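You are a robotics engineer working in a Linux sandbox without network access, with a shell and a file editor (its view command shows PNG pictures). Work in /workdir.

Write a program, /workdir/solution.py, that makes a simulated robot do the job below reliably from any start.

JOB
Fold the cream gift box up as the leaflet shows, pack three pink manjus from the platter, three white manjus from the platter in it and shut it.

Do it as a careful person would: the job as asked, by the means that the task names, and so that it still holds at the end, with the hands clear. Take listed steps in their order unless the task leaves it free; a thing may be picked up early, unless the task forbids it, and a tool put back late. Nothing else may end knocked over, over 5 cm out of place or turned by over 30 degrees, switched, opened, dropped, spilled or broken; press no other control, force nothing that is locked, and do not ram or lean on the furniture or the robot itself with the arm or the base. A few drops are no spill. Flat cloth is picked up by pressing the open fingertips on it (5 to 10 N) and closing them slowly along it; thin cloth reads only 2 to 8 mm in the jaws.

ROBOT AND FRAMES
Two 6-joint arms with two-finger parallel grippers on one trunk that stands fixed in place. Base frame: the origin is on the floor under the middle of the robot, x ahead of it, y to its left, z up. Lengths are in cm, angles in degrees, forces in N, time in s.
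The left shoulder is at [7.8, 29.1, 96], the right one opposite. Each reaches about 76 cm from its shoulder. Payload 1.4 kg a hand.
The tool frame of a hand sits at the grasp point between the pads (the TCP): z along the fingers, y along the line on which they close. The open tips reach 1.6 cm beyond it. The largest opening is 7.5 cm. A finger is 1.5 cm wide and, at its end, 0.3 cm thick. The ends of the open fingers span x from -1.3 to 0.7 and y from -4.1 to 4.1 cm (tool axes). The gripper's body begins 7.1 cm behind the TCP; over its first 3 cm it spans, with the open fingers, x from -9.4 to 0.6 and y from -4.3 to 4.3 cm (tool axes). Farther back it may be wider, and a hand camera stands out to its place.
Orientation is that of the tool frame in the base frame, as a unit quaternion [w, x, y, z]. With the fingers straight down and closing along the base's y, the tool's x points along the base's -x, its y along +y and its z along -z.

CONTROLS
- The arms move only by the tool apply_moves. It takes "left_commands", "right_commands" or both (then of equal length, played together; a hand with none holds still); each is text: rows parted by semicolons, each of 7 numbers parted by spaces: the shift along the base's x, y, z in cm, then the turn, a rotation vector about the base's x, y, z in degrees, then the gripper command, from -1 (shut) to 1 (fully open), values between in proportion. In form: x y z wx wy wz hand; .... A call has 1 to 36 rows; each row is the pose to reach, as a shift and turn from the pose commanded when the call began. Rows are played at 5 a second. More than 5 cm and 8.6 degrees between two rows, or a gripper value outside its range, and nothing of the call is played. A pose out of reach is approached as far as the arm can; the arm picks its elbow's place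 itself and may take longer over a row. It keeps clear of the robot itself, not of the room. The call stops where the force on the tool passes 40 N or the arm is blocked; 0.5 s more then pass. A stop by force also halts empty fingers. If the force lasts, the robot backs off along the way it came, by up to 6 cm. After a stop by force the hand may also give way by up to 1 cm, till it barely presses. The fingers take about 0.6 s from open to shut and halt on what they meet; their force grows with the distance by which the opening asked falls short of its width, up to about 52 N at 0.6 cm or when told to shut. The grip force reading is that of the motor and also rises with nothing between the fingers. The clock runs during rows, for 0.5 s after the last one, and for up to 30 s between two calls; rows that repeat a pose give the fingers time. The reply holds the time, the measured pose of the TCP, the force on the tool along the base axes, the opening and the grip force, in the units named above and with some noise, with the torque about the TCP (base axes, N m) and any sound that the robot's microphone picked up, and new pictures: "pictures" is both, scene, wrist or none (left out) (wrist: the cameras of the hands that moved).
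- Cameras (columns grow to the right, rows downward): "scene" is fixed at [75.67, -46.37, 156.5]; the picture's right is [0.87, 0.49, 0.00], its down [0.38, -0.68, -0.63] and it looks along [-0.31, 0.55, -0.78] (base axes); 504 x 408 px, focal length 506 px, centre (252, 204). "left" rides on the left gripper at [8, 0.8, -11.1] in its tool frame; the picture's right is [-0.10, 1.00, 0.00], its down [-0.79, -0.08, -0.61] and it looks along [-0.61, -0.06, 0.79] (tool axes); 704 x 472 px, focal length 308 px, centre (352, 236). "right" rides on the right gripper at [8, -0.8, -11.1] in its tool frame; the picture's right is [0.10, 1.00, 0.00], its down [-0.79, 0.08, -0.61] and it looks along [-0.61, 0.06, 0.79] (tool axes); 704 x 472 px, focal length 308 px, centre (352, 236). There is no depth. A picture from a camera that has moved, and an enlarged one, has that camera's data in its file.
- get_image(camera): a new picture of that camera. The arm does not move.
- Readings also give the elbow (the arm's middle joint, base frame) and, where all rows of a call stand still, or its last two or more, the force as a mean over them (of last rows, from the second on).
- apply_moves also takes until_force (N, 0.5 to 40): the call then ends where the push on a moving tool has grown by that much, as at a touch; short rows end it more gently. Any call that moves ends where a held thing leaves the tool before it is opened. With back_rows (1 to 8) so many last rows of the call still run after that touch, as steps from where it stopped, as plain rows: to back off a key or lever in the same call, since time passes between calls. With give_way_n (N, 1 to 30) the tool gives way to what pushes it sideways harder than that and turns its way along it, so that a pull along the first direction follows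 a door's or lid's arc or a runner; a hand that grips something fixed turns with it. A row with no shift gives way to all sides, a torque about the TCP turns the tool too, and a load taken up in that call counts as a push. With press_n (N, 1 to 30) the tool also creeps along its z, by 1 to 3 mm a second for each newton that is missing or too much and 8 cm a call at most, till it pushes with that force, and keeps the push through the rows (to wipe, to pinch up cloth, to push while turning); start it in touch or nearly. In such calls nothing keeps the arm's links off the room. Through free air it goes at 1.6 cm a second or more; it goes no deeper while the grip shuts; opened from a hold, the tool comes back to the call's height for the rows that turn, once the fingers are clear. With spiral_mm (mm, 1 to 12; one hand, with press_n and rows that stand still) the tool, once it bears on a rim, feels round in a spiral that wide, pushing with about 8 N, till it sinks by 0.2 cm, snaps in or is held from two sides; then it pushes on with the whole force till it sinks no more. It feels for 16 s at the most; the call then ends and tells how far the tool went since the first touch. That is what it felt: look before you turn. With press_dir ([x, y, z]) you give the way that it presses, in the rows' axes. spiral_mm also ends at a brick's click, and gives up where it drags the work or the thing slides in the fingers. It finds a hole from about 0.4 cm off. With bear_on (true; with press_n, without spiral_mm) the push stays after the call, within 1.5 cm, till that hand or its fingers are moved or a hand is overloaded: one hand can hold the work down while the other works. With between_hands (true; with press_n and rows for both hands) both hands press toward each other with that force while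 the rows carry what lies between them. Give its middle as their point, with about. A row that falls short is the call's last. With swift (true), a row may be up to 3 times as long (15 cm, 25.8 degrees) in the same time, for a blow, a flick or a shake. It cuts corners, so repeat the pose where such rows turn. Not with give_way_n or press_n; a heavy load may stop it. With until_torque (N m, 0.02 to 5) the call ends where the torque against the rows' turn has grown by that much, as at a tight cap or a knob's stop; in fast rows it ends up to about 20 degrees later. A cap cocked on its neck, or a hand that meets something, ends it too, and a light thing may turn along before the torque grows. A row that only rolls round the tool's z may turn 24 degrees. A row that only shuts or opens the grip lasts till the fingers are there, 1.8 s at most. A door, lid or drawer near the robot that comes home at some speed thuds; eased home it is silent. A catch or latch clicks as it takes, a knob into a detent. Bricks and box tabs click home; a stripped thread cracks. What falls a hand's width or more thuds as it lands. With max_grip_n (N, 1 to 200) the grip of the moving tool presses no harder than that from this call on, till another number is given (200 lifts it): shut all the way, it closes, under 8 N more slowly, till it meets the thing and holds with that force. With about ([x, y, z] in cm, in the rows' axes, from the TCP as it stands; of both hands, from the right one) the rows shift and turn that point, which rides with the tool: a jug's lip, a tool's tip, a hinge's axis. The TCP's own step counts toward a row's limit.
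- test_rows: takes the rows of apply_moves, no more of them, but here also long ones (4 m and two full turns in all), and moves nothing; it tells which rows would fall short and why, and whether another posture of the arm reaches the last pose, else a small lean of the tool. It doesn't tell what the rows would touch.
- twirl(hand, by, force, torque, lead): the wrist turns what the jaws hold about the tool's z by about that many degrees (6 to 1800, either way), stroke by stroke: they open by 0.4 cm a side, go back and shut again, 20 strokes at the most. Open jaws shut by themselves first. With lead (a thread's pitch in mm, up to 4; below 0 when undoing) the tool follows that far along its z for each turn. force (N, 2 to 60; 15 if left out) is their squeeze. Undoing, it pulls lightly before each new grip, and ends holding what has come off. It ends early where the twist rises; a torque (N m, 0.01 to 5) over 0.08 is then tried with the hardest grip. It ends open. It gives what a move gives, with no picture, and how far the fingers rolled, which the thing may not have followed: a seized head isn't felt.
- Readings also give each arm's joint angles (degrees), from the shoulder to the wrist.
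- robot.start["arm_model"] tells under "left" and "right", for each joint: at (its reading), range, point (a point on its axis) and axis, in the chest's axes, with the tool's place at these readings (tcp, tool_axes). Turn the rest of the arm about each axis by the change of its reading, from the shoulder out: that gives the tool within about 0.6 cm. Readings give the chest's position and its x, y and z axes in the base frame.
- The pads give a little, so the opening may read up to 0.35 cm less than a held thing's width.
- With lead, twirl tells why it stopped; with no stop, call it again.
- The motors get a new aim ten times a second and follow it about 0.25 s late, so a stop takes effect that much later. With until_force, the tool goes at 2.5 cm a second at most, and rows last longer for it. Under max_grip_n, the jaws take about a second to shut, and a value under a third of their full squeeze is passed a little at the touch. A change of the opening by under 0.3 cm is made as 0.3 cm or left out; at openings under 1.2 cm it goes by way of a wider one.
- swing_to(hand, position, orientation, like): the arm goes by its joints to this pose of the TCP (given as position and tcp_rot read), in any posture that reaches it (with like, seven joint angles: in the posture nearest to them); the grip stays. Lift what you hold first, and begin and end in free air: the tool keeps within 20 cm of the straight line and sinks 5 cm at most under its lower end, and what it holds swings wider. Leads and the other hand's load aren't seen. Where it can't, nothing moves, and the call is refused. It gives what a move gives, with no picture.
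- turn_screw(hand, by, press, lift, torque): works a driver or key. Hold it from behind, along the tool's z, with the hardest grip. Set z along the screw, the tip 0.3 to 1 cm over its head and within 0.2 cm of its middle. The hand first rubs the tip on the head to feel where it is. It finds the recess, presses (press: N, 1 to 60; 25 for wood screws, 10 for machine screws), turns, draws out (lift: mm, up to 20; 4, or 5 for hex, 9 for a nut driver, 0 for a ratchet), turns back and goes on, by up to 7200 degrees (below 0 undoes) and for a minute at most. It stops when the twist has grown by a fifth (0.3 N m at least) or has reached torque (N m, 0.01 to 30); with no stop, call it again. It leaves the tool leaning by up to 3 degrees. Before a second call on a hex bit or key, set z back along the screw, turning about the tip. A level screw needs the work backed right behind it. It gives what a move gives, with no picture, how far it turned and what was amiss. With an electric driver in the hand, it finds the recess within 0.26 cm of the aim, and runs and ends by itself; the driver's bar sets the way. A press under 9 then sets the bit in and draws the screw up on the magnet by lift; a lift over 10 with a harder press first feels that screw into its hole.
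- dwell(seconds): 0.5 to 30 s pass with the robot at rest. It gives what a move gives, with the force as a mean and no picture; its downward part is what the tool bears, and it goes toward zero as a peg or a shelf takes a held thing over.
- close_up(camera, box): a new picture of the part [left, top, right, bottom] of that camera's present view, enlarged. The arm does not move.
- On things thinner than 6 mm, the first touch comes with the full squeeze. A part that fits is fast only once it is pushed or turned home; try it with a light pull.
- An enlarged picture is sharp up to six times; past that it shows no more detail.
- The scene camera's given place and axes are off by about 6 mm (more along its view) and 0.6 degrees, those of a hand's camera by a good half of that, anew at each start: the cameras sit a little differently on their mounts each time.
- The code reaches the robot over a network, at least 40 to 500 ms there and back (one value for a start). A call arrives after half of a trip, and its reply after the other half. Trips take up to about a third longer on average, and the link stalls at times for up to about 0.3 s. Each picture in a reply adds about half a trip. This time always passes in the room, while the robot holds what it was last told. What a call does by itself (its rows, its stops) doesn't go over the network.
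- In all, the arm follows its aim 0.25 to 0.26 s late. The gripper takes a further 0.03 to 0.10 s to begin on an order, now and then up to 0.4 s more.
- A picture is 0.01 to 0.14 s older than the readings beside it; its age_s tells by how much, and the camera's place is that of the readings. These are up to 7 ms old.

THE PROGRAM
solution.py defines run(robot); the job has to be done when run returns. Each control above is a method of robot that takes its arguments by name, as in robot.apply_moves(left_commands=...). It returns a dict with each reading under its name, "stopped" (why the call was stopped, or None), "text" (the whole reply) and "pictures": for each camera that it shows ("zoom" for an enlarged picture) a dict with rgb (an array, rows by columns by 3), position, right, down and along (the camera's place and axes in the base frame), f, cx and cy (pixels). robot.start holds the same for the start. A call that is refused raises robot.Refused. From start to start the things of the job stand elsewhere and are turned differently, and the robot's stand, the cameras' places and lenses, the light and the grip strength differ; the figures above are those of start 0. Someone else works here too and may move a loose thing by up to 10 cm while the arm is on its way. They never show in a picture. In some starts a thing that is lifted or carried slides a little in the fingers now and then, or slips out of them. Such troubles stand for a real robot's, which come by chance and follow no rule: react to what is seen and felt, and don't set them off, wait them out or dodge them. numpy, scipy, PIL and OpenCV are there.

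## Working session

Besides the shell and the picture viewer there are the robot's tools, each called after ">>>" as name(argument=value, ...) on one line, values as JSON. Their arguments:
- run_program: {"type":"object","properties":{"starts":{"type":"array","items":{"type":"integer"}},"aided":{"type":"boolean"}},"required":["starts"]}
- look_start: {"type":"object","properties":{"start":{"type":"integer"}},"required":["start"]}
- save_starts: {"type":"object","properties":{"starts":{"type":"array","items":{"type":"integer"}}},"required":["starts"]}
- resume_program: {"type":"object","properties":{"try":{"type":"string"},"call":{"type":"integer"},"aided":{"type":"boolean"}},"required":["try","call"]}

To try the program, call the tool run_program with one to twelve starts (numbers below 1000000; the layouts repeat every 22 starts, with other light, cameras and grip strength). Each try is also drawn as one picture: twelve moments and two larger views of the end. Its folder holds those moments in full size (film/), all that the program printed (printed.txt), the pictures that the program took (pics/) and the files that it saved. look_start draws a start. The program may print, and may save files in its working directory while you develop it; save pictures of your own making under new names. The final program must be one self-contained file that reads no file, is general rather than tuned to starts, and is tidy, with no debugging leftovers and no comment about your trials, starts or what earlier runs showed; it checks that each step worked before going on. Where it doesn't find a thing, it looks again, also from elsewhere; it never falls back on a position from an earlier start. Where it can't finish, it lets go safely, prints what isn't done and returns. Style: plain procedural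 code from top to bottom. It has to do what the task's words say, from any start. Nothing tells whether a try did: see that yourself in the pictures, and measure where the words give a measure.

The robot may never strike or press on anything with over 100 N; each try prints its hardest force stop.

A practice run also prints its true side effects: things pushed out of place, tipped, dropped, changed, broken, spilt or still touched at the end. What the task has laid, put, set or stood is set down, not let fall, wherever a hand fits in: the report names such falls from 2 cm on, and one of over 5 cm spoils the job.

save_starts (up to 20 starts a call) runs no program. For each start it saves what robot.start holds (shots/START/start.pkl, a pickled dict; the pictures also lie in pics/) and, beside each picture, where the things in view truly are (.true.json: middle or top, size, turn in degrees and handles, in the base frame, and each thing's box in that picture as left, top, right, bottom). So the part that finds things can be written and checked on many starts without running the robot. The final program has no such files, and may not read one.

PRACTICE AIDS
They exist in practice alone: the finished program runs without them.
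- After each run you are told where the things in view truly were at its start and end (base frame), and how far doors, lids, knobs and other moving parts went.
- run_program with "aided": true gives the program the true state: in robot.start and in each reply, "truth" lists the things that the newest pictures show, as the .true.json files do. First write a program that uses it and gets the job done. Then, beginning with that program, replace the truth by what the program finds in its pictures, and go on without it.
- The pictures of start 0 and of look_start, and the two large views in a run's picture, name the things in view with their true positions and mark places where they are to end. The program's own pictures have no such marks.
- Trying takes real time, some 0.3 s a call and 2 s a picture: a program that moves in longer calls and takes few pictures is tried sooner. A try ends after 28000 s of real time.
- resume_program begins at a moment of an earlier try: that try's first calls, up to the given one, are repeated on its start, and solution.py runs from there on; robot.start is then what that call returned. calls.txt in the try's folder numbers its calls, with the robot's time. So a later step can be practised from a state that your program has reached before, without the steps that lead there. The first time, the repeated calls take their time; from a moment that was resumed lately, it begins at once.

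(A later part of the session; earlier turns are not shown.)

```bash
cd /workdir; cat src/1_core.py src/2_box.py
```

```text
"""Fold a mailer gift box from its flat blank, pack six manjus in it and shut it.

Lengths are in cm, angles in degrees and forces in N. The box frame has its origin on the table
under the middle of the base panel, with x to the box's right and y from its front to its lid.
"""
import re
from contextlib import suppress
from functools import lru_cache
from itertools import product

import numpy as np
import cv2
from scipy.ndimage import map_coordinates
from scipy.optimize import least_squares
from scipy.spatial.distance import cdist
from scipy.spatial.transform import Rotation

HANDS = ('left', 'right')
OTHER = {'left': 'right', 'right': 'left'}
SIDE = {'left': 1, 'right': -1}
TABLE = 72.0
JOINTS = [0, 1, 3, 4, 5, 6]
CHEST = np.array([0.0, 0.0, 96.0])
LAG = np.array([0.33, 0.8, 0.45, 0.35, 0.45, 0.3])
GIVE = np.degrees(1 / np.array([80.0, 80.0, 80.0, 10.0, 10.0, 10.0]))
MASSES = np.triu(np.ones((6, 6)))[:, 1:] * [0.137, 0.098, 0.044, 0.039, 0.088]
MASS_PLACES = (np.eye(6)[1:] + np.eye(6)[[2, 3, 3, 4, 5]]) / 2
TIP = np.array([0.0, 0.0, 1.6])
PALM = np.array([-9.0, 0.0, -7.1])
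UP = np.array([0.0, 0.0, 1.0])
SKEW = np.cross(np.eye(3), np.eye(3)[:, None]).reshape(3, 9)
BEARING = np.array([[1, 1, 0], [-1, 1, 0], [0, 0, 2 ** 0.5]]) / 2 ** 0.5  # the box's axes when both arms reach it best
S = {}  # all that is known of the robot and the things on the table


class Trouble(Exception):
    """A step that could not be done."""


class NoRoom(Trouble):
    """The arms cannot get at the work where it lies."""


class Stop(Trouble):
    """The robot has ended a move before its last row."""


class Slip(Stop):
    """What lay between the fingers has left them."""


# ---------------------------------------------------------------- geometry

def unit(v):
    v = np.array(v, float)
    return v / np.sqrt(dot(v, v))[..., None]


def dot(a, b):
    return (a * b).sum(-1)


def cross(a, b):
    return apply(skew(a), b)


def skew(v):
    return (v @ SKEW).reshape(*v.shape[:-1], 3, 3)


def apply(R, v):
    return (R @ np.asarray(v, float)[..., None])[..., 0]


def turn(v):
    """Rotation matrices of rotation vectors in degrees."""
    v = np.radians(v)
    K, a = skew(v), np.sqrt(dot(v, v) + 1e-16)[..., None, None]
    return np.eye(3) + np.sin(a) / a * K + 2 * (np.sin(a / 2) / a) ** 2 * K @ K


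def rotvec(R):
    v = np.array([R[2, 1] - R[1, 2], R[0, 2] - R[2, 0], R[1, 0] - R[0, 1]]) / 2
    sine, cosine = np.sqrt(v @ v), (R[0, 0] + R[1, 1] + R[2, 2] - 1) / 2
    if cosine < -0.9:
        return np.degrees(Rotation.from_matrix(R).as_rotvec())
    return np.degrees(v * np.arctan2(sine, cosine) / max(sine, 1e-15))


def frame(z, x):
    """Tool axes from the fingers' direction and a hint for its x axis."""
    z = unit(z)
    x = unit(x - z * dot(z, x)[..., None])
    return np.stack([x, cross(z, x), z + 0 * x], -1)


# ---------------------------------------------------------------- arm model

def chain(h, q):
    """Nominal TCP, tool axes, joint points and joint axes at one or many sets of angles."""
    m = S['arm'][h]
    R = turn(m['axis'] * (q - m['at'])[..., None])
    for j in range(1, 6):
        R[..., j, :, :] = R[..., j - 1, :, :] @ R[..., j, :, :]
    links = apply(R, np.diff(m['point'], axis=0, append=[m['tcp']]))
    ends = CHEST + m['point'][0] + np.cumsum(links, -2)
    return ends[..., 5, :], R[..., 5, :, :] @ m['axes'], ends - links, apply(R, m['axis'])


def gravity_torques(O, P, A):
    centres = MASS_PLACES @ P
    centres[..., 4, :] += 4 * O[..., 2]
    return cross(A, MASSES @ centres - MASSES.sum(1)[:, None] * P)[..., 2] * -1


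def true_chain(h, q, cal=None):
    """As chain, with the joint offsets, the sag and the mounting found by calibration."""
    c = S['cal'][h] if cal is None else cal
    T, O, P, A = chain(h, q + c[0:6] + c[6:12] * gravity_torques(*chain(h, q)[1:]))
    R, pivot = turn(c[12:15]), np.array([40.0, 15.0, 72.0])
    shift = pivot + c[15:18] - R @ pivot
    return (T + O @ c[18:21]) @ R.T + shift, R @ O, P @ R.T + shift, A @ R.T


def solve(h, p, R, q, model=true_chain, rounds=40):
    """Joint angles for a TCP pose, and how far they fall short of it."""
    lo, hi = S['arm'][h]['range']
    for _ in range(rounds):
        T, O, P, A = model(h, q)
        e = np.r_[p - T, 20 * np.radians(rotvec(R @ O.T))]
        if np.abs(e).max() < 0.005:
            break
        J = np.r_[cross(A, T - P).T, 20 * A.T]
        d = np.degrees(np.linalg.solve(J.T @ J + 0.3 * np.eye(6), J.T @ e))
        q = np.clip(q + d * min(1, 25 / np.abs(d).max()), lo + 1.5, hi - 1.5)
    return q, np.abs(e).max()


def joints(h):
    """Measured joint angles, with the play of the first joint taken off."""
    q = np.array(S['reply'][h + '_joint angles'])[JOINTS]
    q[0] -= 0.16 * np.tanh((S['sent'][h][0] - q[0]) / 0.1)
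    return q


def pose(h):
    """Where the middle between the fingertips truly is, and the tool's axes."""
    T, O = true_chain(h, joints(h))[:2]
    return T + O @ TIP, O


# ---------------------------------------------------------------- motion

def begin(robot):
    S.update(robot=robot, reply=robot.start, arm={}, cal={}, mount={}, sent={}, command={}, aim={}, grip={},
             lag={}, push={}, things={}, manjus=[], angle={}, attempt=0, clicks=0, slack=1.2, holder=None,
             pushed=np.zeros(3), unsure=set(), dice=np.random.default_rng(1))
    for h in HANDS:
        m = robot.start['arm_model'][h]
        part = {k: np.array(m[k], float)[JOINTS] for k in ('at', 'point', 'axis', 'range')}
        S['arm'][h] = dict(at=part['at'], point=part['point'], axis=unit(part['axis']),
                           range=part['range'].T, tcp=np.array(m['tcp']),
                           axes=Rotation.from_matrix(np.array(m['tool_axes']).T).as_matrix())
        S['cal'][h] = CAL_MEAN.copy()
        S['grip'][h] = 7.5
        restart(h)


def restart(h, measured=None):
    """Take the measured pose as the commanded one, as the robot does at a stop."""
    S['sent'][h] = np.array(S['reply'][h + '_joint angles'])[JOINTS] if measured is None else measured
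    S['command'][h] = chain(h, S['sent'][h])[:2]
    S['aim'][h] = S['sent'][h].copy()
    S['lag'][h], S['push'][h] = np.zeros(6), np.zeros(3)


def reset_command(h):
    """A stop leaves the commanded pose known only roughly; in free air, tell the robot what it is to be."""
    if h in S['unsure'] or np.linalg.norm(miss(h)) > 1.5:
        S['unsure'].discard(h)
        print('   off', h, miss(h))  #D
        p, R = S['command'][h]
        call('swing_to', hand=h, position=p.tolist(), orientation=np.roll(Rotation.from_matrix(R).as_quat(), 1).tolist(),
             like=list(S['reply'][h + '_joint angles']))
        print('   reset', h, miss(h))  #D


def call(name, **arguments):
    try:
        reply = getattr(S['robot'], name)(**arguments)
    except S['robot'].Refused as refusal:
        raise Trouble('%s was refused: %s' % (name, refusal))
    if 'left_position' in reply:
        S['reply'] = reply
    S['clicks'] += sum(heard.count('click') for heard in re.findall(r'heard.*', reply['text']))
    return reply


def aim(h):
    """The fingertip pose that the hand was last sent to."""
    T, O = true_chain(h, S['aim'][h])[:2]
    return T + O @ TIP, O


def way(p=None, R=None, gap=None, push=None, **angle):
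    """A waypoint: fingertip place, tool axes, opening and a force to exert. None keeps the last."""
    return dict(p=None if p is None else np.array(p, float), R=R, gap=gap, push=push, angle=angle)


def plan(paths, speed=3.0, spin=6.0):
    """Rows of joint angles, opening and force that lead through the waypoints of each hand."""
    rows = {h: [] for h in paths}
    last = {h: (*aim(h), S['grip'][h], S['push'][h], S['aim'][h]) for h in paths}
    for i in range(max(len(v) for v in paths.values())):
        goal, n = {}, 1
        for h, path in paths.items():
            w = path[i] if i < len(path) else way()
            goal[h] = [old if w[k] is None else w[k] for k, old in zip(('p', 'R', 'gap', 'push'), last[h])]
            n = max(n, np.linalg.norm(goal[h][0] - last[h][0]) / speed,
                    np.linalg.norm(rotvec(goal[h][1] @ last[h][1].T)) / spin,
                    np.linalg.norm(np.subtract(goal[h][3], last[h][3])) / 2.0)
        n = int(np.ceil(n - 1e-3))
        for h in paths:
            p0, R0, gap0, push0, q = last[h]
            p1, R1, gap1, push1 = goal[h]
            for f in np.arange(1, n + 1) / n:
                R = turn(f * rotvec(R1 @ R0.T)) @ R0
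                q, short = solve(h, p0 + f * (p1 - p0) - R @ TIP, R, q)
                if short > 0.3:
                    raise Trouble('the %s hand cannot reach %s' % (h, np.round(p1, 1)))
                rows[h].append((q, gap0 + f * (gap1 - gap0), push0 + f * (np.array(push1) - push0)))
            last[h] = (p1, R1, gap1, np.array(push1, float), q)
    return rows


def led(h, q, push, point=TIP):
    """The joint angles to ask for so that the soft joints, at q, exert a force with a point of the hand."""
    T, O, P, A = chain(h, q)
    lo, hi = S['arm'][h]['range']
    torque = apply(cross(A, (T + O @ point)[..., None, :] - P), push) / 100
    return np.clip(q + torque * (GIVE + S['cal'][h][6:12]), lo + 1.1, hi - 1.1)


def asked(rows):
    """What to ask for in each row: the joints are led by their friction and force, in steps that a row allows."""
    last = {h: {key: S[key][h] for key in ('aim', 'lag', 'command')} for h in rows}
    for row in zip(*rows.values()):
        goal = {}
        for h, (q, gap, push) in zip(rows, row):
            lag = np.clip(last[h]['lag'] + 4 * (q - last[h]['aim']), -LAG, LAG)
            sent = led(h, q, push) + lag
            goal[h] = dict(sent=sent, aim=q, lag=lag, grip=gap, push=push, command=chain(h, sent)[:2])
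        steps = {h: between(last[h]['command'], goal[h]['command']) for h in rows}
        n = int(max(max(np.linalg.norm(shift) / 4.8, np.linalg.norm(spin) / 8.3) for shift, spin in steps.values())) + 1
        for f in np.arange(1, n + 1) / n:
            yield {h: dict(goal[h], command=(last[h]['command'][0] + f * shift, turn(f * spin) @ last[h]['command'][1]))
                   for h, (shift, spin) in steps.items()}
        last = goal


def between(start, end):
    """The shift and the turn from one pose to another."""
    return end[0] - start[0], rotvec(end[1] @ start[1].T)


def play(rows, hold=0, **options):
    """Send planned rows, and keep track of what the robot takes as commanded."""
    waiting = list(asked({h: r + r[-1:] * hold for h, r in rows.items()}))
    while waiting:
        batch, commands = waiting[:36], {}
        for h in rows:
            lines = [np.r_[(*between(S['command'][h], row[h]['command']), np.clip(row[h]['grip'] / 3.75 - 1, -1, 1))] for row in batch]
            commands[h + '_commands'] = '; '.join(' '.join('%.3f' % v for v in line) for line in lines)
        lagging = {h: np.array(S['reply'][h + '_joint angles'])[JOINTS] - S['aim'][h] for h in rows}
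        aims = [dict(S['aim'])] * 3 + [{h: row[h]['aim'] for h in rows} for row in batch]
        reply = call('apply_moves', pictures='none', **commands, **options)
        short = re.search(r'out of reach[^:]*: rows? (\d+).*?short by ([\d.]+) cm and ([\d.]+)', reply['text'])
        slip = re.search(r'row (\d+).*held thing left', reply['stopped'] or '')
        played = int((slip or short).group(1)) if slip or short else len(batch)
        for h in rows:
            for key, value in batch[played - 1][h].items():
                S[key][h] = value
        for h in HANDS if reply['stopped'] else ():
            restart(h, aims[played][h] + lagging[h] if slip and h in rows else None)
        S['unsure'].update(HANDS if reply['stopped'] else rows if short else ())
        if slip:
            raise Slip('what was held has left the fingers')
        if reply['stopped'] or (short and float(short.group(2)) + float(short.group(3)) / 5 > S['slack']):
            raise Stop('the move ended early: %s' % (reply['stopped'] or 'out of reach'))
        waiting = waiting[played:]


def move(speed=3.0, spin=6.0, hold=0, options=None, **paths):
    """Lead one hand or both through waypoints, at so many cm and degrees a row."""
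    paths = {h: w if isinstance(w, list) else [w] for h, w in paths.items()}
    if paths:
        play(plan(paths, speed, spin), hold, **(options or {}))


def miss(h):
    """How far the fingertips are from where they were sent."""
    return aim(h)[0] - pose(h)[0]


def settle(h, within=0.25):
    """Take out what friction has left of a free hand's error."""
    p, R = aim(h)
    for _ in range(3):
        error = p - pose(h)[0]
        if np.linalg.norm(error) < within or np.linalg.norm(error) > 1.5:
            return
        move(hold=1, **{h: way(aim(h)[0] + 0.7 * error, R)})


# ---------------------------------------------------------------- calibration
# joint offsets, sag per N m, base turn and shift, tool shift, camera turn and shift
CAL_MEAN = np.r_[np.zeros(6), 0, 0.05, 0.03, 0.52, 0.6, 0, 0, -0.9, 0, 0, 0, 0.3, np.zeros(9)]
CAL_SPREAD = np.r_[1, 1, 1, 1.5, 1.5, 4, 1e-3, 0.02, 0.04, 0.1, 0.3, 1e-3, [0.6] * 3, [0.8] * 3, [0.1] * 3, [0.35] * 3, [0.35] * 3]


def camera_pose(h, q, cal=None):
    c = S['cal'][h] if cal is None else cal
    T, O = true_chain(h, q, c)[:2]
    R, t = S['mount'][h]
    return O @ turn(c[21:24]) @ R, T + O @ (t + c[24:27])


# ---------------------------------------------------------------- the box

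def mirror(outline):
    return [(-x, y) for x, y in outline][::-1]


WALL = [(10.15, -7.35), (15.2, -7.35), (15.2, 7.35), (10.15, 7.35)]
BACK_EAR = [(10.45, 7.35), (15.0, 7.35), (15.0, 11.25), (14.0, 13.2), (10.45, 13.2)]
FRONT_EAR = [(x, -y) for x, y in BACK_EAR][::-1]
WING = [(9.75, 13.35), (10.55, 13.65), (11.75, 14.55), (13.05, 16.3), (13.95, 18.15), (13.95, 24.75), (9.75, 26.35)]
TAB = [(3.95, -18.22), (3.95, -18.52), (7.2, -18.52), (7.2, -18.22), (9.55, -18.22), (9.85, -13.44)]
SLOT = [(3.75, -7.15), (7.4, -7.15), (7.4, -6.69), (3.75, -6.69)]
# The flat blank: parent, a point on the crease, its axis and the outline of the base, the right and left sides,
# their back and front ears, the front wall, wall top and inner wall, the back wall, the lid, its wings and its flap.
PANELS = {
    'base': (None, (0, 7.65), (-1, 0), [(-10.15, -7.65), (10.15, -7.65), (10.15, 7.65), (-10.15, 7.65)]),
    'rs': ('base', (10.15, 0), (0, -1), WALL),
    'ls': ('base', (-10.15, 0), (0, 1), mirror(WALL)),
    'rbe': ('rs', (0, 7.33), (1, 0), BACK_EAR),
    'lbe': ('ls', (0, 7.33), (1, 0), mirror(BACK_EAR)),
    'rfe': ('rs', (0, -7.33), (-1, 0), FRONT_EAR),
    'lfe': ('ls', (0, -7.33), (-1, 0), mirror(FRONT_EAR)),
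    'fw': ('base', (0, -7.65), (-1, 0), [(-10.25, -12.75), (10.25, -12.75), (10.25, -7.65), (-10.25, -7.65)]),
    'wt': ('fw', (0, -12.75), (-1, 0), [(-9.85, -13.44), (9.85, -13.44), (9.85, -12.75), (-9.85, -12.75)]),
    'iw': ('wt', (0, -13.44), (-1, 0), mirror(TAB) + TAB),
    'bw': ('base', (0, 7.65), (1, 0), [(-10.15, 7.65), (10.15, 7.65), (10.15, 12.78), (-10.15, 12.78)]),
    'l': ('bw', (0, 12.78), (1, 0), [(-9.75, 12.78), (9.75, 12.78), (9.75, 27.1), (-9.75, 27.1)]),
    'rlw': ('l', (9.75, 0), (0, -1), WING),
    'llw': ('l', (-9.75, 0), (0, 1), mirror(WING)),
    'lf': ('l', (0, 27.1), (1, 0), [(-9.2, 27.1), (9.2, 27.1), (8.05, 31.35), (-8.05, 31.35)]),
}
TITLES = {'rs': 'right side', 'ls': 'left side', 'rbe': 'right back ear', 'lbe': 'left back ear',
          'rfe': 'right front ear', 'lfe': 'left front ear', 'rlw': 'right wing', 'llw': 'left wing', 'lf': 'tuck flap'}
MIDDLES = {name: np.r_[(np.min(v[3], 0) + np.max(v[3], 0)) / 2, 0.15] for name, v in PANELS.items()}
HALVES = np.array([np.r_[np.ptp(v[3], axis=0) / 2, 0.15] for v in PANELS.values()])


def panel_poses(angle):
    """For each panel, the turn and shift that take its flat place to its folded one (box frame)."""
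    poses = {}
    for name, (parent, point, axis, _) in PANELS.items():
        R, t = poses.get(parent, (np.eye(3), np.zeros(3)))
        hinge, Rh = np.array([*point, 0.15]), turn(np.array([*axis, 0.0]) * angle.get(name, 0.0))
        poses[name] = R @ Rh, t + R @ (hinge - Rh @ hinge)
    return poses


def strip_at(fw, total):
    """The front wall's angle, with a total bend shared out between the two creases of the wall top."""
    top = np.interp(total, [-20, 0, 130, 180], [-5, 0, 12, 66])
    return dict(fw=fw, wt=top, iw=total - top)


def on_panel(name, x, y, **changes):
    """A point in the middle of the card and the panel's axes, in the base frame."""
    R, t = panel_poses({**S['angle'], **changes})[name]
    o, B = S['box']
    return o + B @ (R @ [x, y, 0.15] + t), B @ R


def W(x, y, z):
    """A point of the box frame in the base frame."""
    return S['box'][0] + V(x, y, z)


def V(x, y, z):
    """A direction of the box frame in the base frame."""
    return apply(S['box'][1], [x, y, z])


def leaning(z, camera):
    """Tool axes from the directions of the fingers and of the camera's side, in the box frame."""
    return frame(V(*z), V(*camera))


def touching(R, edge, normal, outward, depth):
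    """Fingertip place at which the shut fingers, reaching over a panel's edge by depth, touch its face; and the point of touch."""
    tips = np.array([(x, y, 0) for x in (0.6, -0.55) for y in (0.22, -0.22)]) @ R.T
    rays = np.array([(x, y, -1) for x in (0, -0.9) for y in (0.175, -0.175)]) @ R.T
    sunk = -depth - (tips @ outward).min()
    length = np.clip(-(tips @ outward + sunk) / np.maximum(rays @ outward, 1e-3), 0, 4)
    corners = np.r_[tips, tips + length[:, None] * rays]
    first = corners[np.argmax(corners @ normal)]
    place = edge + sunk * outward - (0.15 + first @ normal) * normal
    return place, place + first
```

```bash
cd /workdir; cat src/3_room.py
```

```text
# ---------------------------------------------------------------- the hand as balls (x, [y,] z, radius in tool axes)
FINGER = np.array([(0.45, 1.45, 0.11), (-0.4, 1.45, 0.11), (0.3, 0, 0.25), (-1.7, 0, 0.25), (0.25, -1.3, 0.37),
                   (-1.3, -1.3, 0.37), (-2.8, -1.3, 0.37), (0, -3, 0.7), (-2, -3, 0.7), (-3.9, -3, 0.7),
                   (-0.5, -5.9, 1.2), (-2.5, -5.5, 1.2), (-4.5, -5.1, 1.2), (-6.5, -5.7, 1.1), (-8.5, -6.2, 1.0)])
HAND = np.array([(x, s * r, z, r) for s in (1, -1) for x, z, r in FINGER]
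                + [(x, y, -8.2, 1.3) for x in (-0.5, -3, -5.7, -8.3) for y in (-3.2, -1.1, 1.1, 3.2)]
                + [(-4.4, 0, z, 3.0) for z in (-11, -14, -17, -20)] + [(-7.8, 0, -10.3, 1.4)]
                + [(x, y, -8.2, 1.0) for x in (-1.5, -7.3) for y in (-4.7, 4.7)]
                + [(x, 0, -12.3, 0.8) for x in (0, 2, 4, 6)] + [(8.7, 0, -12.2, 1.9)])
ON_FINGER = np.arange(len(HAND) + 10) < 2 * len(FINGER)
ON_PALM = np.r_[HAND[:, 2] == -8.2, [False] * 10]
SLIDE = np.outer(np.sign(HAND[:, 1]) * (1 * ON_FINGER[:-10] - (np.abs(HAND[:, 1]) > 4.5)), [0, 0.5, 0])
MARGIN = np.r_[np.where(HAND[:, 2] < -10.5, 1.0, 1.8), [1.0] * 10]
RADII = np.r_[HAND[:, 3], 3.8, np.linspace(4, 5, 9)]
BULK = [10, 14, 25, 29, 30, 33, 42, 45, 47, 49, 56, 59, 60, 62, 64, 66]


def balls(h, q, gap, model=true_chain):
    """Centres of the balls that make up the hand and the forearm."""
    T, O, P, _ = model(h, q)
    local = HAND[:, :3] + np.asarray(gap)[..., None, None] * SLIDE
    wrist, z = P[..., 4, :], O[..., 2]
    motor = wrist + 2 * unit(cross(z, cross(wrist - P[..., 5, :], z)))
    forearm = P[..., 3:4, :] + np.linspace(0, 1, 9)[:, None] * (P[..., 2:3, :] - P[..., 3:4, :])
    return np.concatenate([T[..., None, :] + local @ O.swapaxes(-1, -2), motor[..., None, :], forearm], -2)


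def box_distance(points, half):
    d = np.maximum(np.abs(points) - half, 0)
    return np.sqrt(dot(d, d))


# ---------------------------------------------------------------- finding room
BAR = np.array([(4, 0, 83.9), (12, 42, 2.4)])
WHY = [0]  #D


def radial(h, p):
    return unit((p - [6, SIDE[h] * 30, 0]) * [1, 1, 0])


def from_shoulder(h, p):
    return np.linalg.norm(p[:2] - [6, SIDE[h] * 30])


def tool(h, p, pitch, side=0, roll=0):
    """Tool axes pitched away from the shoulder, leant sideways and rolled."""
    r = radial(h, p)
    return turn(side * r) @ turn(-pitch * cross(UP, r)) @ frame(-UP, -r) @ turn(np.multiply.outer(roll, UP))


def rough_posture(h, p, R):
    """Joint angles for fingertip poses by the arm's plain geometry, or None where it is too short."""
    wrist, z = p + R @ [-4.4, 0, -18.3], R[..., 2]
    r = radial(h, wrist)
    across = cross(UP, r)
    link = unit(z - across * dot(z, across)[..., None])
    d = wrist - 7.4 * link - [6, SIDE[h] * 30, 96] - 2 * r
    cosine = (dot(d, d) - 26.4 ** 2 - 25.2 ** 2) / (2 * 26.4 * 25.2)
    if np.abs(cosine).max() > 0.985:
        return None
    bend = np.arccos(cosine)
    shoulder = np.arctan2(dot(d, r), d[..., 2]) - np.arctan2(25.2 * np.sin(bend), 26.4 + 25.2 * cosine)
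    pitch = np.arctan2(dot(link, r), link[..., 2]) % (2 * np.pi)
    axis = cross(link, across)
    q = np.stack([-SIDE[h] * np.arctan2(r[..., 1], r[..., 0]), shoulder, bend + 0.24, pitch - shoulder - bend - 0.24,
                  np.arccos(-SIDE[h] * dot(z, across)),
                  -SIDE[h] * np.arctan2(dot(R[..., 1], axis), -dot(R[..., 0], axis))], -1)
    return np.degrees(q) - S['cal'][h][:6]


def posture(h, p, R, spare=5.0):
    """Joint angles for fingertip poses, or None where one of them is out of reach."""
    lo, hi = S['arm'][h]['range']
    q = rough_posture(h, p, R)
    if q is None or np.any(q < lo - 5) or np.any(q > hi + 5):
        return None
    T, O = true_chain(h, q)[:2]
    q = rough_posture(h, 2 * p - T - O @ TIP, R @ O.swapaxes(-1, -2) @ R)
    return q if q is not None and np.all(q > lo + spare) and np.all(q < hi - spare) else None


@lru_cache(maxsize=512)
def slabs(angles):
    """Axes and middles of the panels in the box frame."""
    poses = panel_poses(dict(angles))
    return np.array([R for R, _ in poses.values()]), np.array([t + R @ MIDDLES[k] for k, (R, t) in poses.items()])


def clearance(h, q, gap, angles=({},), touch=(), push=None):
    """The room that the arm has to the robot, the table and the things on it at each posture; and its balls."""
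    true, asked = balls(h, q, gap), balls(h, q if push is None else led(h, q, push), gap, chain)
    free = {False: -RADII, True: 99 * ON_FINGER - RADII}
    room = {'robot': np.minimum(box_distance(asked - BAR[0], BAR[1]) - MARGIN, box_distance(true - BAR[0], BAR[1]) - 0.5) - RADII,
            'post': (box_distance(asked - [6, SIDE[h] * 30, 91], [1.5, 1.5, 5]) - 5.2 - RADII)[:, :-4],
            'table': true[..., 2] - TABLE + free['table' in touch]}
    for name, (centre, axes, half) in S['things'].items():
        room[name] = box_distance((true - centre) @ axes, half) + free[name in touch]
    if S['manjus']:
        d = true[:, :, None] - np.array([m['at'] for m in S['manjus']])
        beside = np.maximum(np.hypot(d[..., 0], d[..., 1]) - 0.9, 0)
        room['manjus'] = np.hypot(beside, d[..., 2]).min(-1) - 1.4 - RADII
    room = {name: r.min(-1) for name, r in room.items()}
    if 'box' in S:
        o, B = S['box']
        R, t = map(np.array, zip(*[slabs(tuple({**S['angle'], **angle}.items())) for angle in angles]))
        away = box_distance((((true - o) @ B)[:, None] - t[:, :, None]) @ R, HALVES[:, None]) - RADII
        flat = (R[..., 2, 2] > 0.99) & (t[..., 2] < 0.5) & ('table' in touch)
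        away += 99 * (flat | [name in touch for name in PANELS])[..., None] * ON_FINGER
        away += 1.2 * ('palm' in touch) * np.isin(list(PANELS), ('fw', 'wt', 'iw', 'rfe', 'lfe'))[:, None] * ON_PALM
        room.update(zip(PANELS, away.min(-1).T))
    WHY[0] = min((r.min(), k) for k, r in room.items())  #D
    return np.min(list(room.values()), 0), np.array([true, asked])


def apart(a, b, some=slice(None)):
    """The room between two arms, for each posture of the second."""
    a, b, r = a[:, :, some], b[:, :, some], RADII[some]
    gaps = [(cdist(b[i].reshape(-1, 3), a[i].reshape(-1, 3)) - np.tile(r, a.shape[1])).min(1) for i in (0, 1)]
    return (np.minimum(gaps[0] - 0.7, gaps[1] - 2.0).reshape(-1, len(r)) - r).min(1)


def rate(h, path, touch):
    """The least room along a path, and the balls that the arm fills on it."""
    q = posture(h, np.array([w['p'] for w in path]), np.array([w['R'] for w in path]))
    if q is None:
        return -99.0, None
    push = np.array([np.zeros(3) if w['push'] is None else w['push'] for w in path])
    room, filled = clearance(h, q, [w['gap'] for w in path], [w['angle'] for w in path], touch, push)
    return room.min(), filled


def ranked(options, enough=1.5, keep=200):
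    """Options (cost, hand, path, what may be touched) that have room, best first by room less cost."""
    found = []
    for cost, h, path, touch in sorted(options, key=lambda o: o[0]):
        room, filled = rate(h, path, touch)
        if room > -0.3:
            cost += 0.5 * min(S['attempt'], 2) * S['dice'].random()
            found.append(dict(cost=cost, hand=h, path=path, room=min(room, enough), balls=filled))
            found[-1]['why'] = WHY[0]  #D
        if len(found) >= keep:
            break
    return sorted(found, key=lambda o: o['cost'] - o['room'])


def choose(options, what):
    found = ranked(options)
    if not found:
        raise NoRoom('no room to ' + what)
    debug(what, found[0])  #D
    return found[0]


def choose_pair(options, helpers, what, extra=lambda a, b: 0.0):
    """The best working path together with a place for the other hand."""
    best, support = (-99.0,), {}
    for a in ranked(options):
        h = OTHER[a['hand']]
        if h not in support:
            support[h] = ranked(helpers(h), keep=600)
        if a['room'] - a['cost'] <= best[0] or not support[h]:
            continue
        bounds = apart(a['balls'][:, ::-3], np.stack([b['balls'][:, -2] for b in support[h]], 1), BULK)
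        for b, bound in zip(support[h], bounds):
            room, cost = min(a['room'], b['room']), a['cost'] + b['cost']
            if bound > -0.3 and min(room, bound) - cost > best[0] and min(room, bound) - cost - extra(a, b) > best[0]:
                room = min(room, apart(a['balls'], b['balls'][:, -3:]).min())
                if room > -0.3:
                    best = max(best, (room - cost - extra(a, b), a, b), key=lambda o: o[0])
    if len(best) == 1:
        raise NoRoom('no room to ' + what)
    debug(what, *best[1:])  #D
    return best[1:]


def joint_rows(h, stops, gap):
    """Rows that lead through the given joint angles."""
    rows = []
    for a, b in zip(stops, stops[1:]):
        marks = [chain(h, a + f * (b - a)) for f in np.linspace(0, 1, 5)]
        steps = max(max(np.linalg.norm(u[0] - v[0]) / 3.0, np.linalg.norm(rotvec(u[1] @ v[1].T)) / 6.0)
                    for u, v in zip(marks, marks[1:]))
        n = max(1, int(np.ceil(4 * steps)))
        rows += [(a + f * (b - a), gap, np.zeros(3)) for f in np.arange(1, n + 1) / n]
    return rows


def exact(h, p, R):
    q = posture(h, p, R, spare=2.0)
    if q is not None:
        q, short = solve(h, p - R @ TIP, R, q)
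        if short < 0.1:
            return q
    return None


def route(h, goal, gap):
    """Rows that lead to the given joint angles with the most room, and by how much they graze something."""
    start, k, dice = S['aim'][h], OTHER[h], S['dice']
    other = clearance(k, S['aim'][k][None], S['grip'][k], push=S['push'][k])[1]
    lo, hi = S['arm'][h]['range']

    def raised(q, height):
        T, R = true_chain(h, q)[:2]
        p = T + R @ TIP
        rise = max(0.0, TABLE + height - p[2])
        found = (exact(h, p + rise * UP - back * rise * radial(h, p), R) for back in (0.0, 0.5, 1.0) if rise)
        return [q for q in found if q is not None][:1]

    def judged(stops):
        rows = joint_rows(h, [start] + stops + [goal], gap)
        room, filled = clearance(h, np.array([start] + [row[0] for row in rows]), gap)
        room, steps = np.minimum(room, apart(other, filled)), 0.4 * np.arange(len(room))
        lack = np.maximum(np.minimum(2.0, np.minimum(room[0] + steps, room[-1] + steps[::-1])) - room, 0)
        return dict(cost=lack.max() + 0.1 * lack.sum() + 0.01 * len(rows), lack=lack.max(), stops=stops, rows=rows,
                    graze=min(room[0], room[-1], 0) - room.min())

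    best = judged([])
    for via, height in product(([], [exact(h, *parked(h))]), (8, 12, 17, 23)):
        if best['lack'] > 0.2:
            best = min(best, judged(raised(start, height) + via + raised(goal, height)), key=lambda o: o['cost'])
    for _ in range(250):
        if best['lack'] > 0.3:
            stops, i = list(best['stops']), dice.integers(len(best['stops']) + 1)
            a, b = ([start] + stops + [goal])[i:i + 2]
            moved = i < len(stops) and dice.random() < 0.6
            q = b if moved else a + dice.random() * (b - a)
            stops[i:i + moved] = [np.clip(q + dice.normal(size=6) * dice.random() * [8, 8, 10, 14, 16, 25], lo + 3, hi - 3)]
            best = min(best, judged(stops), key=lambda o: o['cost'])
    if best['lack'] > 0.5: print('   travel lack', h, round(best['lack'], 1), round(best['graze'], 1))  #D
    return best['rows'], best['graze']


def travel(h, p, R, gap=None, check=None, graze=0.3):
    """Bring a hand through free air to a fingertip pose, with a check shortly before it is there."""
    goal = exact(h, p, R)
    if goal is None:
        raise Trouble('the %s hand cannot reach %s' % (h, np.round(p, 1)))
    if S['push'][h].any():
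        move(**{h: way(push=np.zeros(3))})
    rows, grazes = route(h, goal, S['grip'][h] if gap is None else gap)
    if grazes > graze:
        raise Trouble('no free way for the %s hand' % h)
    if check:
        T, O = true_chain(h, np.array([row[0] for row in rows]))[:2]
        far = max(1, np.sum(np.linalg.norm(T + O @ TIP - p, axis=1) > 3))
        play({h: rows[:far]})
        check()
        rows = rows[far:]
    play({h: rows})


def parked(h, aside=0.0):
    p = np.array([28.0, 48, 88] if h == 'left' else [24.0, -44, 88]) + aside * np.array([-14, 10 * SIDE[h], 3])
    return p, tool(h, p, 15)


def park(*hands, aside=0.0):
    for h in hands:
        if np.linalg.norm(aim(h)[0] - parked(h, aside)[0]) > 1:
            travel(h, *parked(h, aside), graze=2.0)
        reset_command(h)


def withdraw():
    """Stop pushing, let go of the card and take the hands away, last the one that holds the box down."""
    def press(h):
        if not S['push'][h].any():
            move(**{h: way(push=-10 * UP)})

    def relax(h):
        if h in low or S['push'][h].any():
            move(speed=1.0, **{h: way(*pose(h), push=np.zeros(3))})

    def let_go(h):
        if h in low and 0.15 < S['reply'][h + '_finger_gap'] < wide[h] - 0.4:
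            move(hold=4, **{h: way(gap=wide[h])})

    def lift(h):
        p, R = aim(h)
        rise = np.clip(TABLE + 11 - p[2], 2, 8)
        ends = [p + rise * (unit(UP - R[:, 2]) - back * radial(h, p)) for back in (0, 0.3, 0.6)]
        for end in [end for end in ends if h in low and exact(h, end, R) is not None][:1]:
            move(speed=1.0, options=dict(max_grip_n=200), **{h: way(end)})
            low.remove(h)

    holder, S['holder'], S['slack'] = S['holder'], None, 6.0
    low = [h for h in HANDS if pose(h)[0][2] < TABLE + 14]
    wide = {h: min(7.5, S['reply'][h + '_finger_gap'] + (4 if holder else 2)) for h in HANDS}
    first, second = sorted(HANDS, key=lambda h: (h == holder, -pose(h)[0][2]))
    order, steps = (relax, let_go, let_go, let_go, lift, lift, park), [] if holder else [(relax, second)]
    for step in order:
        steps += [(press, second)] * bool(holder) + [(step, first)]
    for step, h in steps + [(step, second) for step in order] + [(park, first)]:
        try:
            step(h)
        except Trouble as trouble:
            print('While withdrawing: %s' % trouble)
    S['slack'] = 1.2
```

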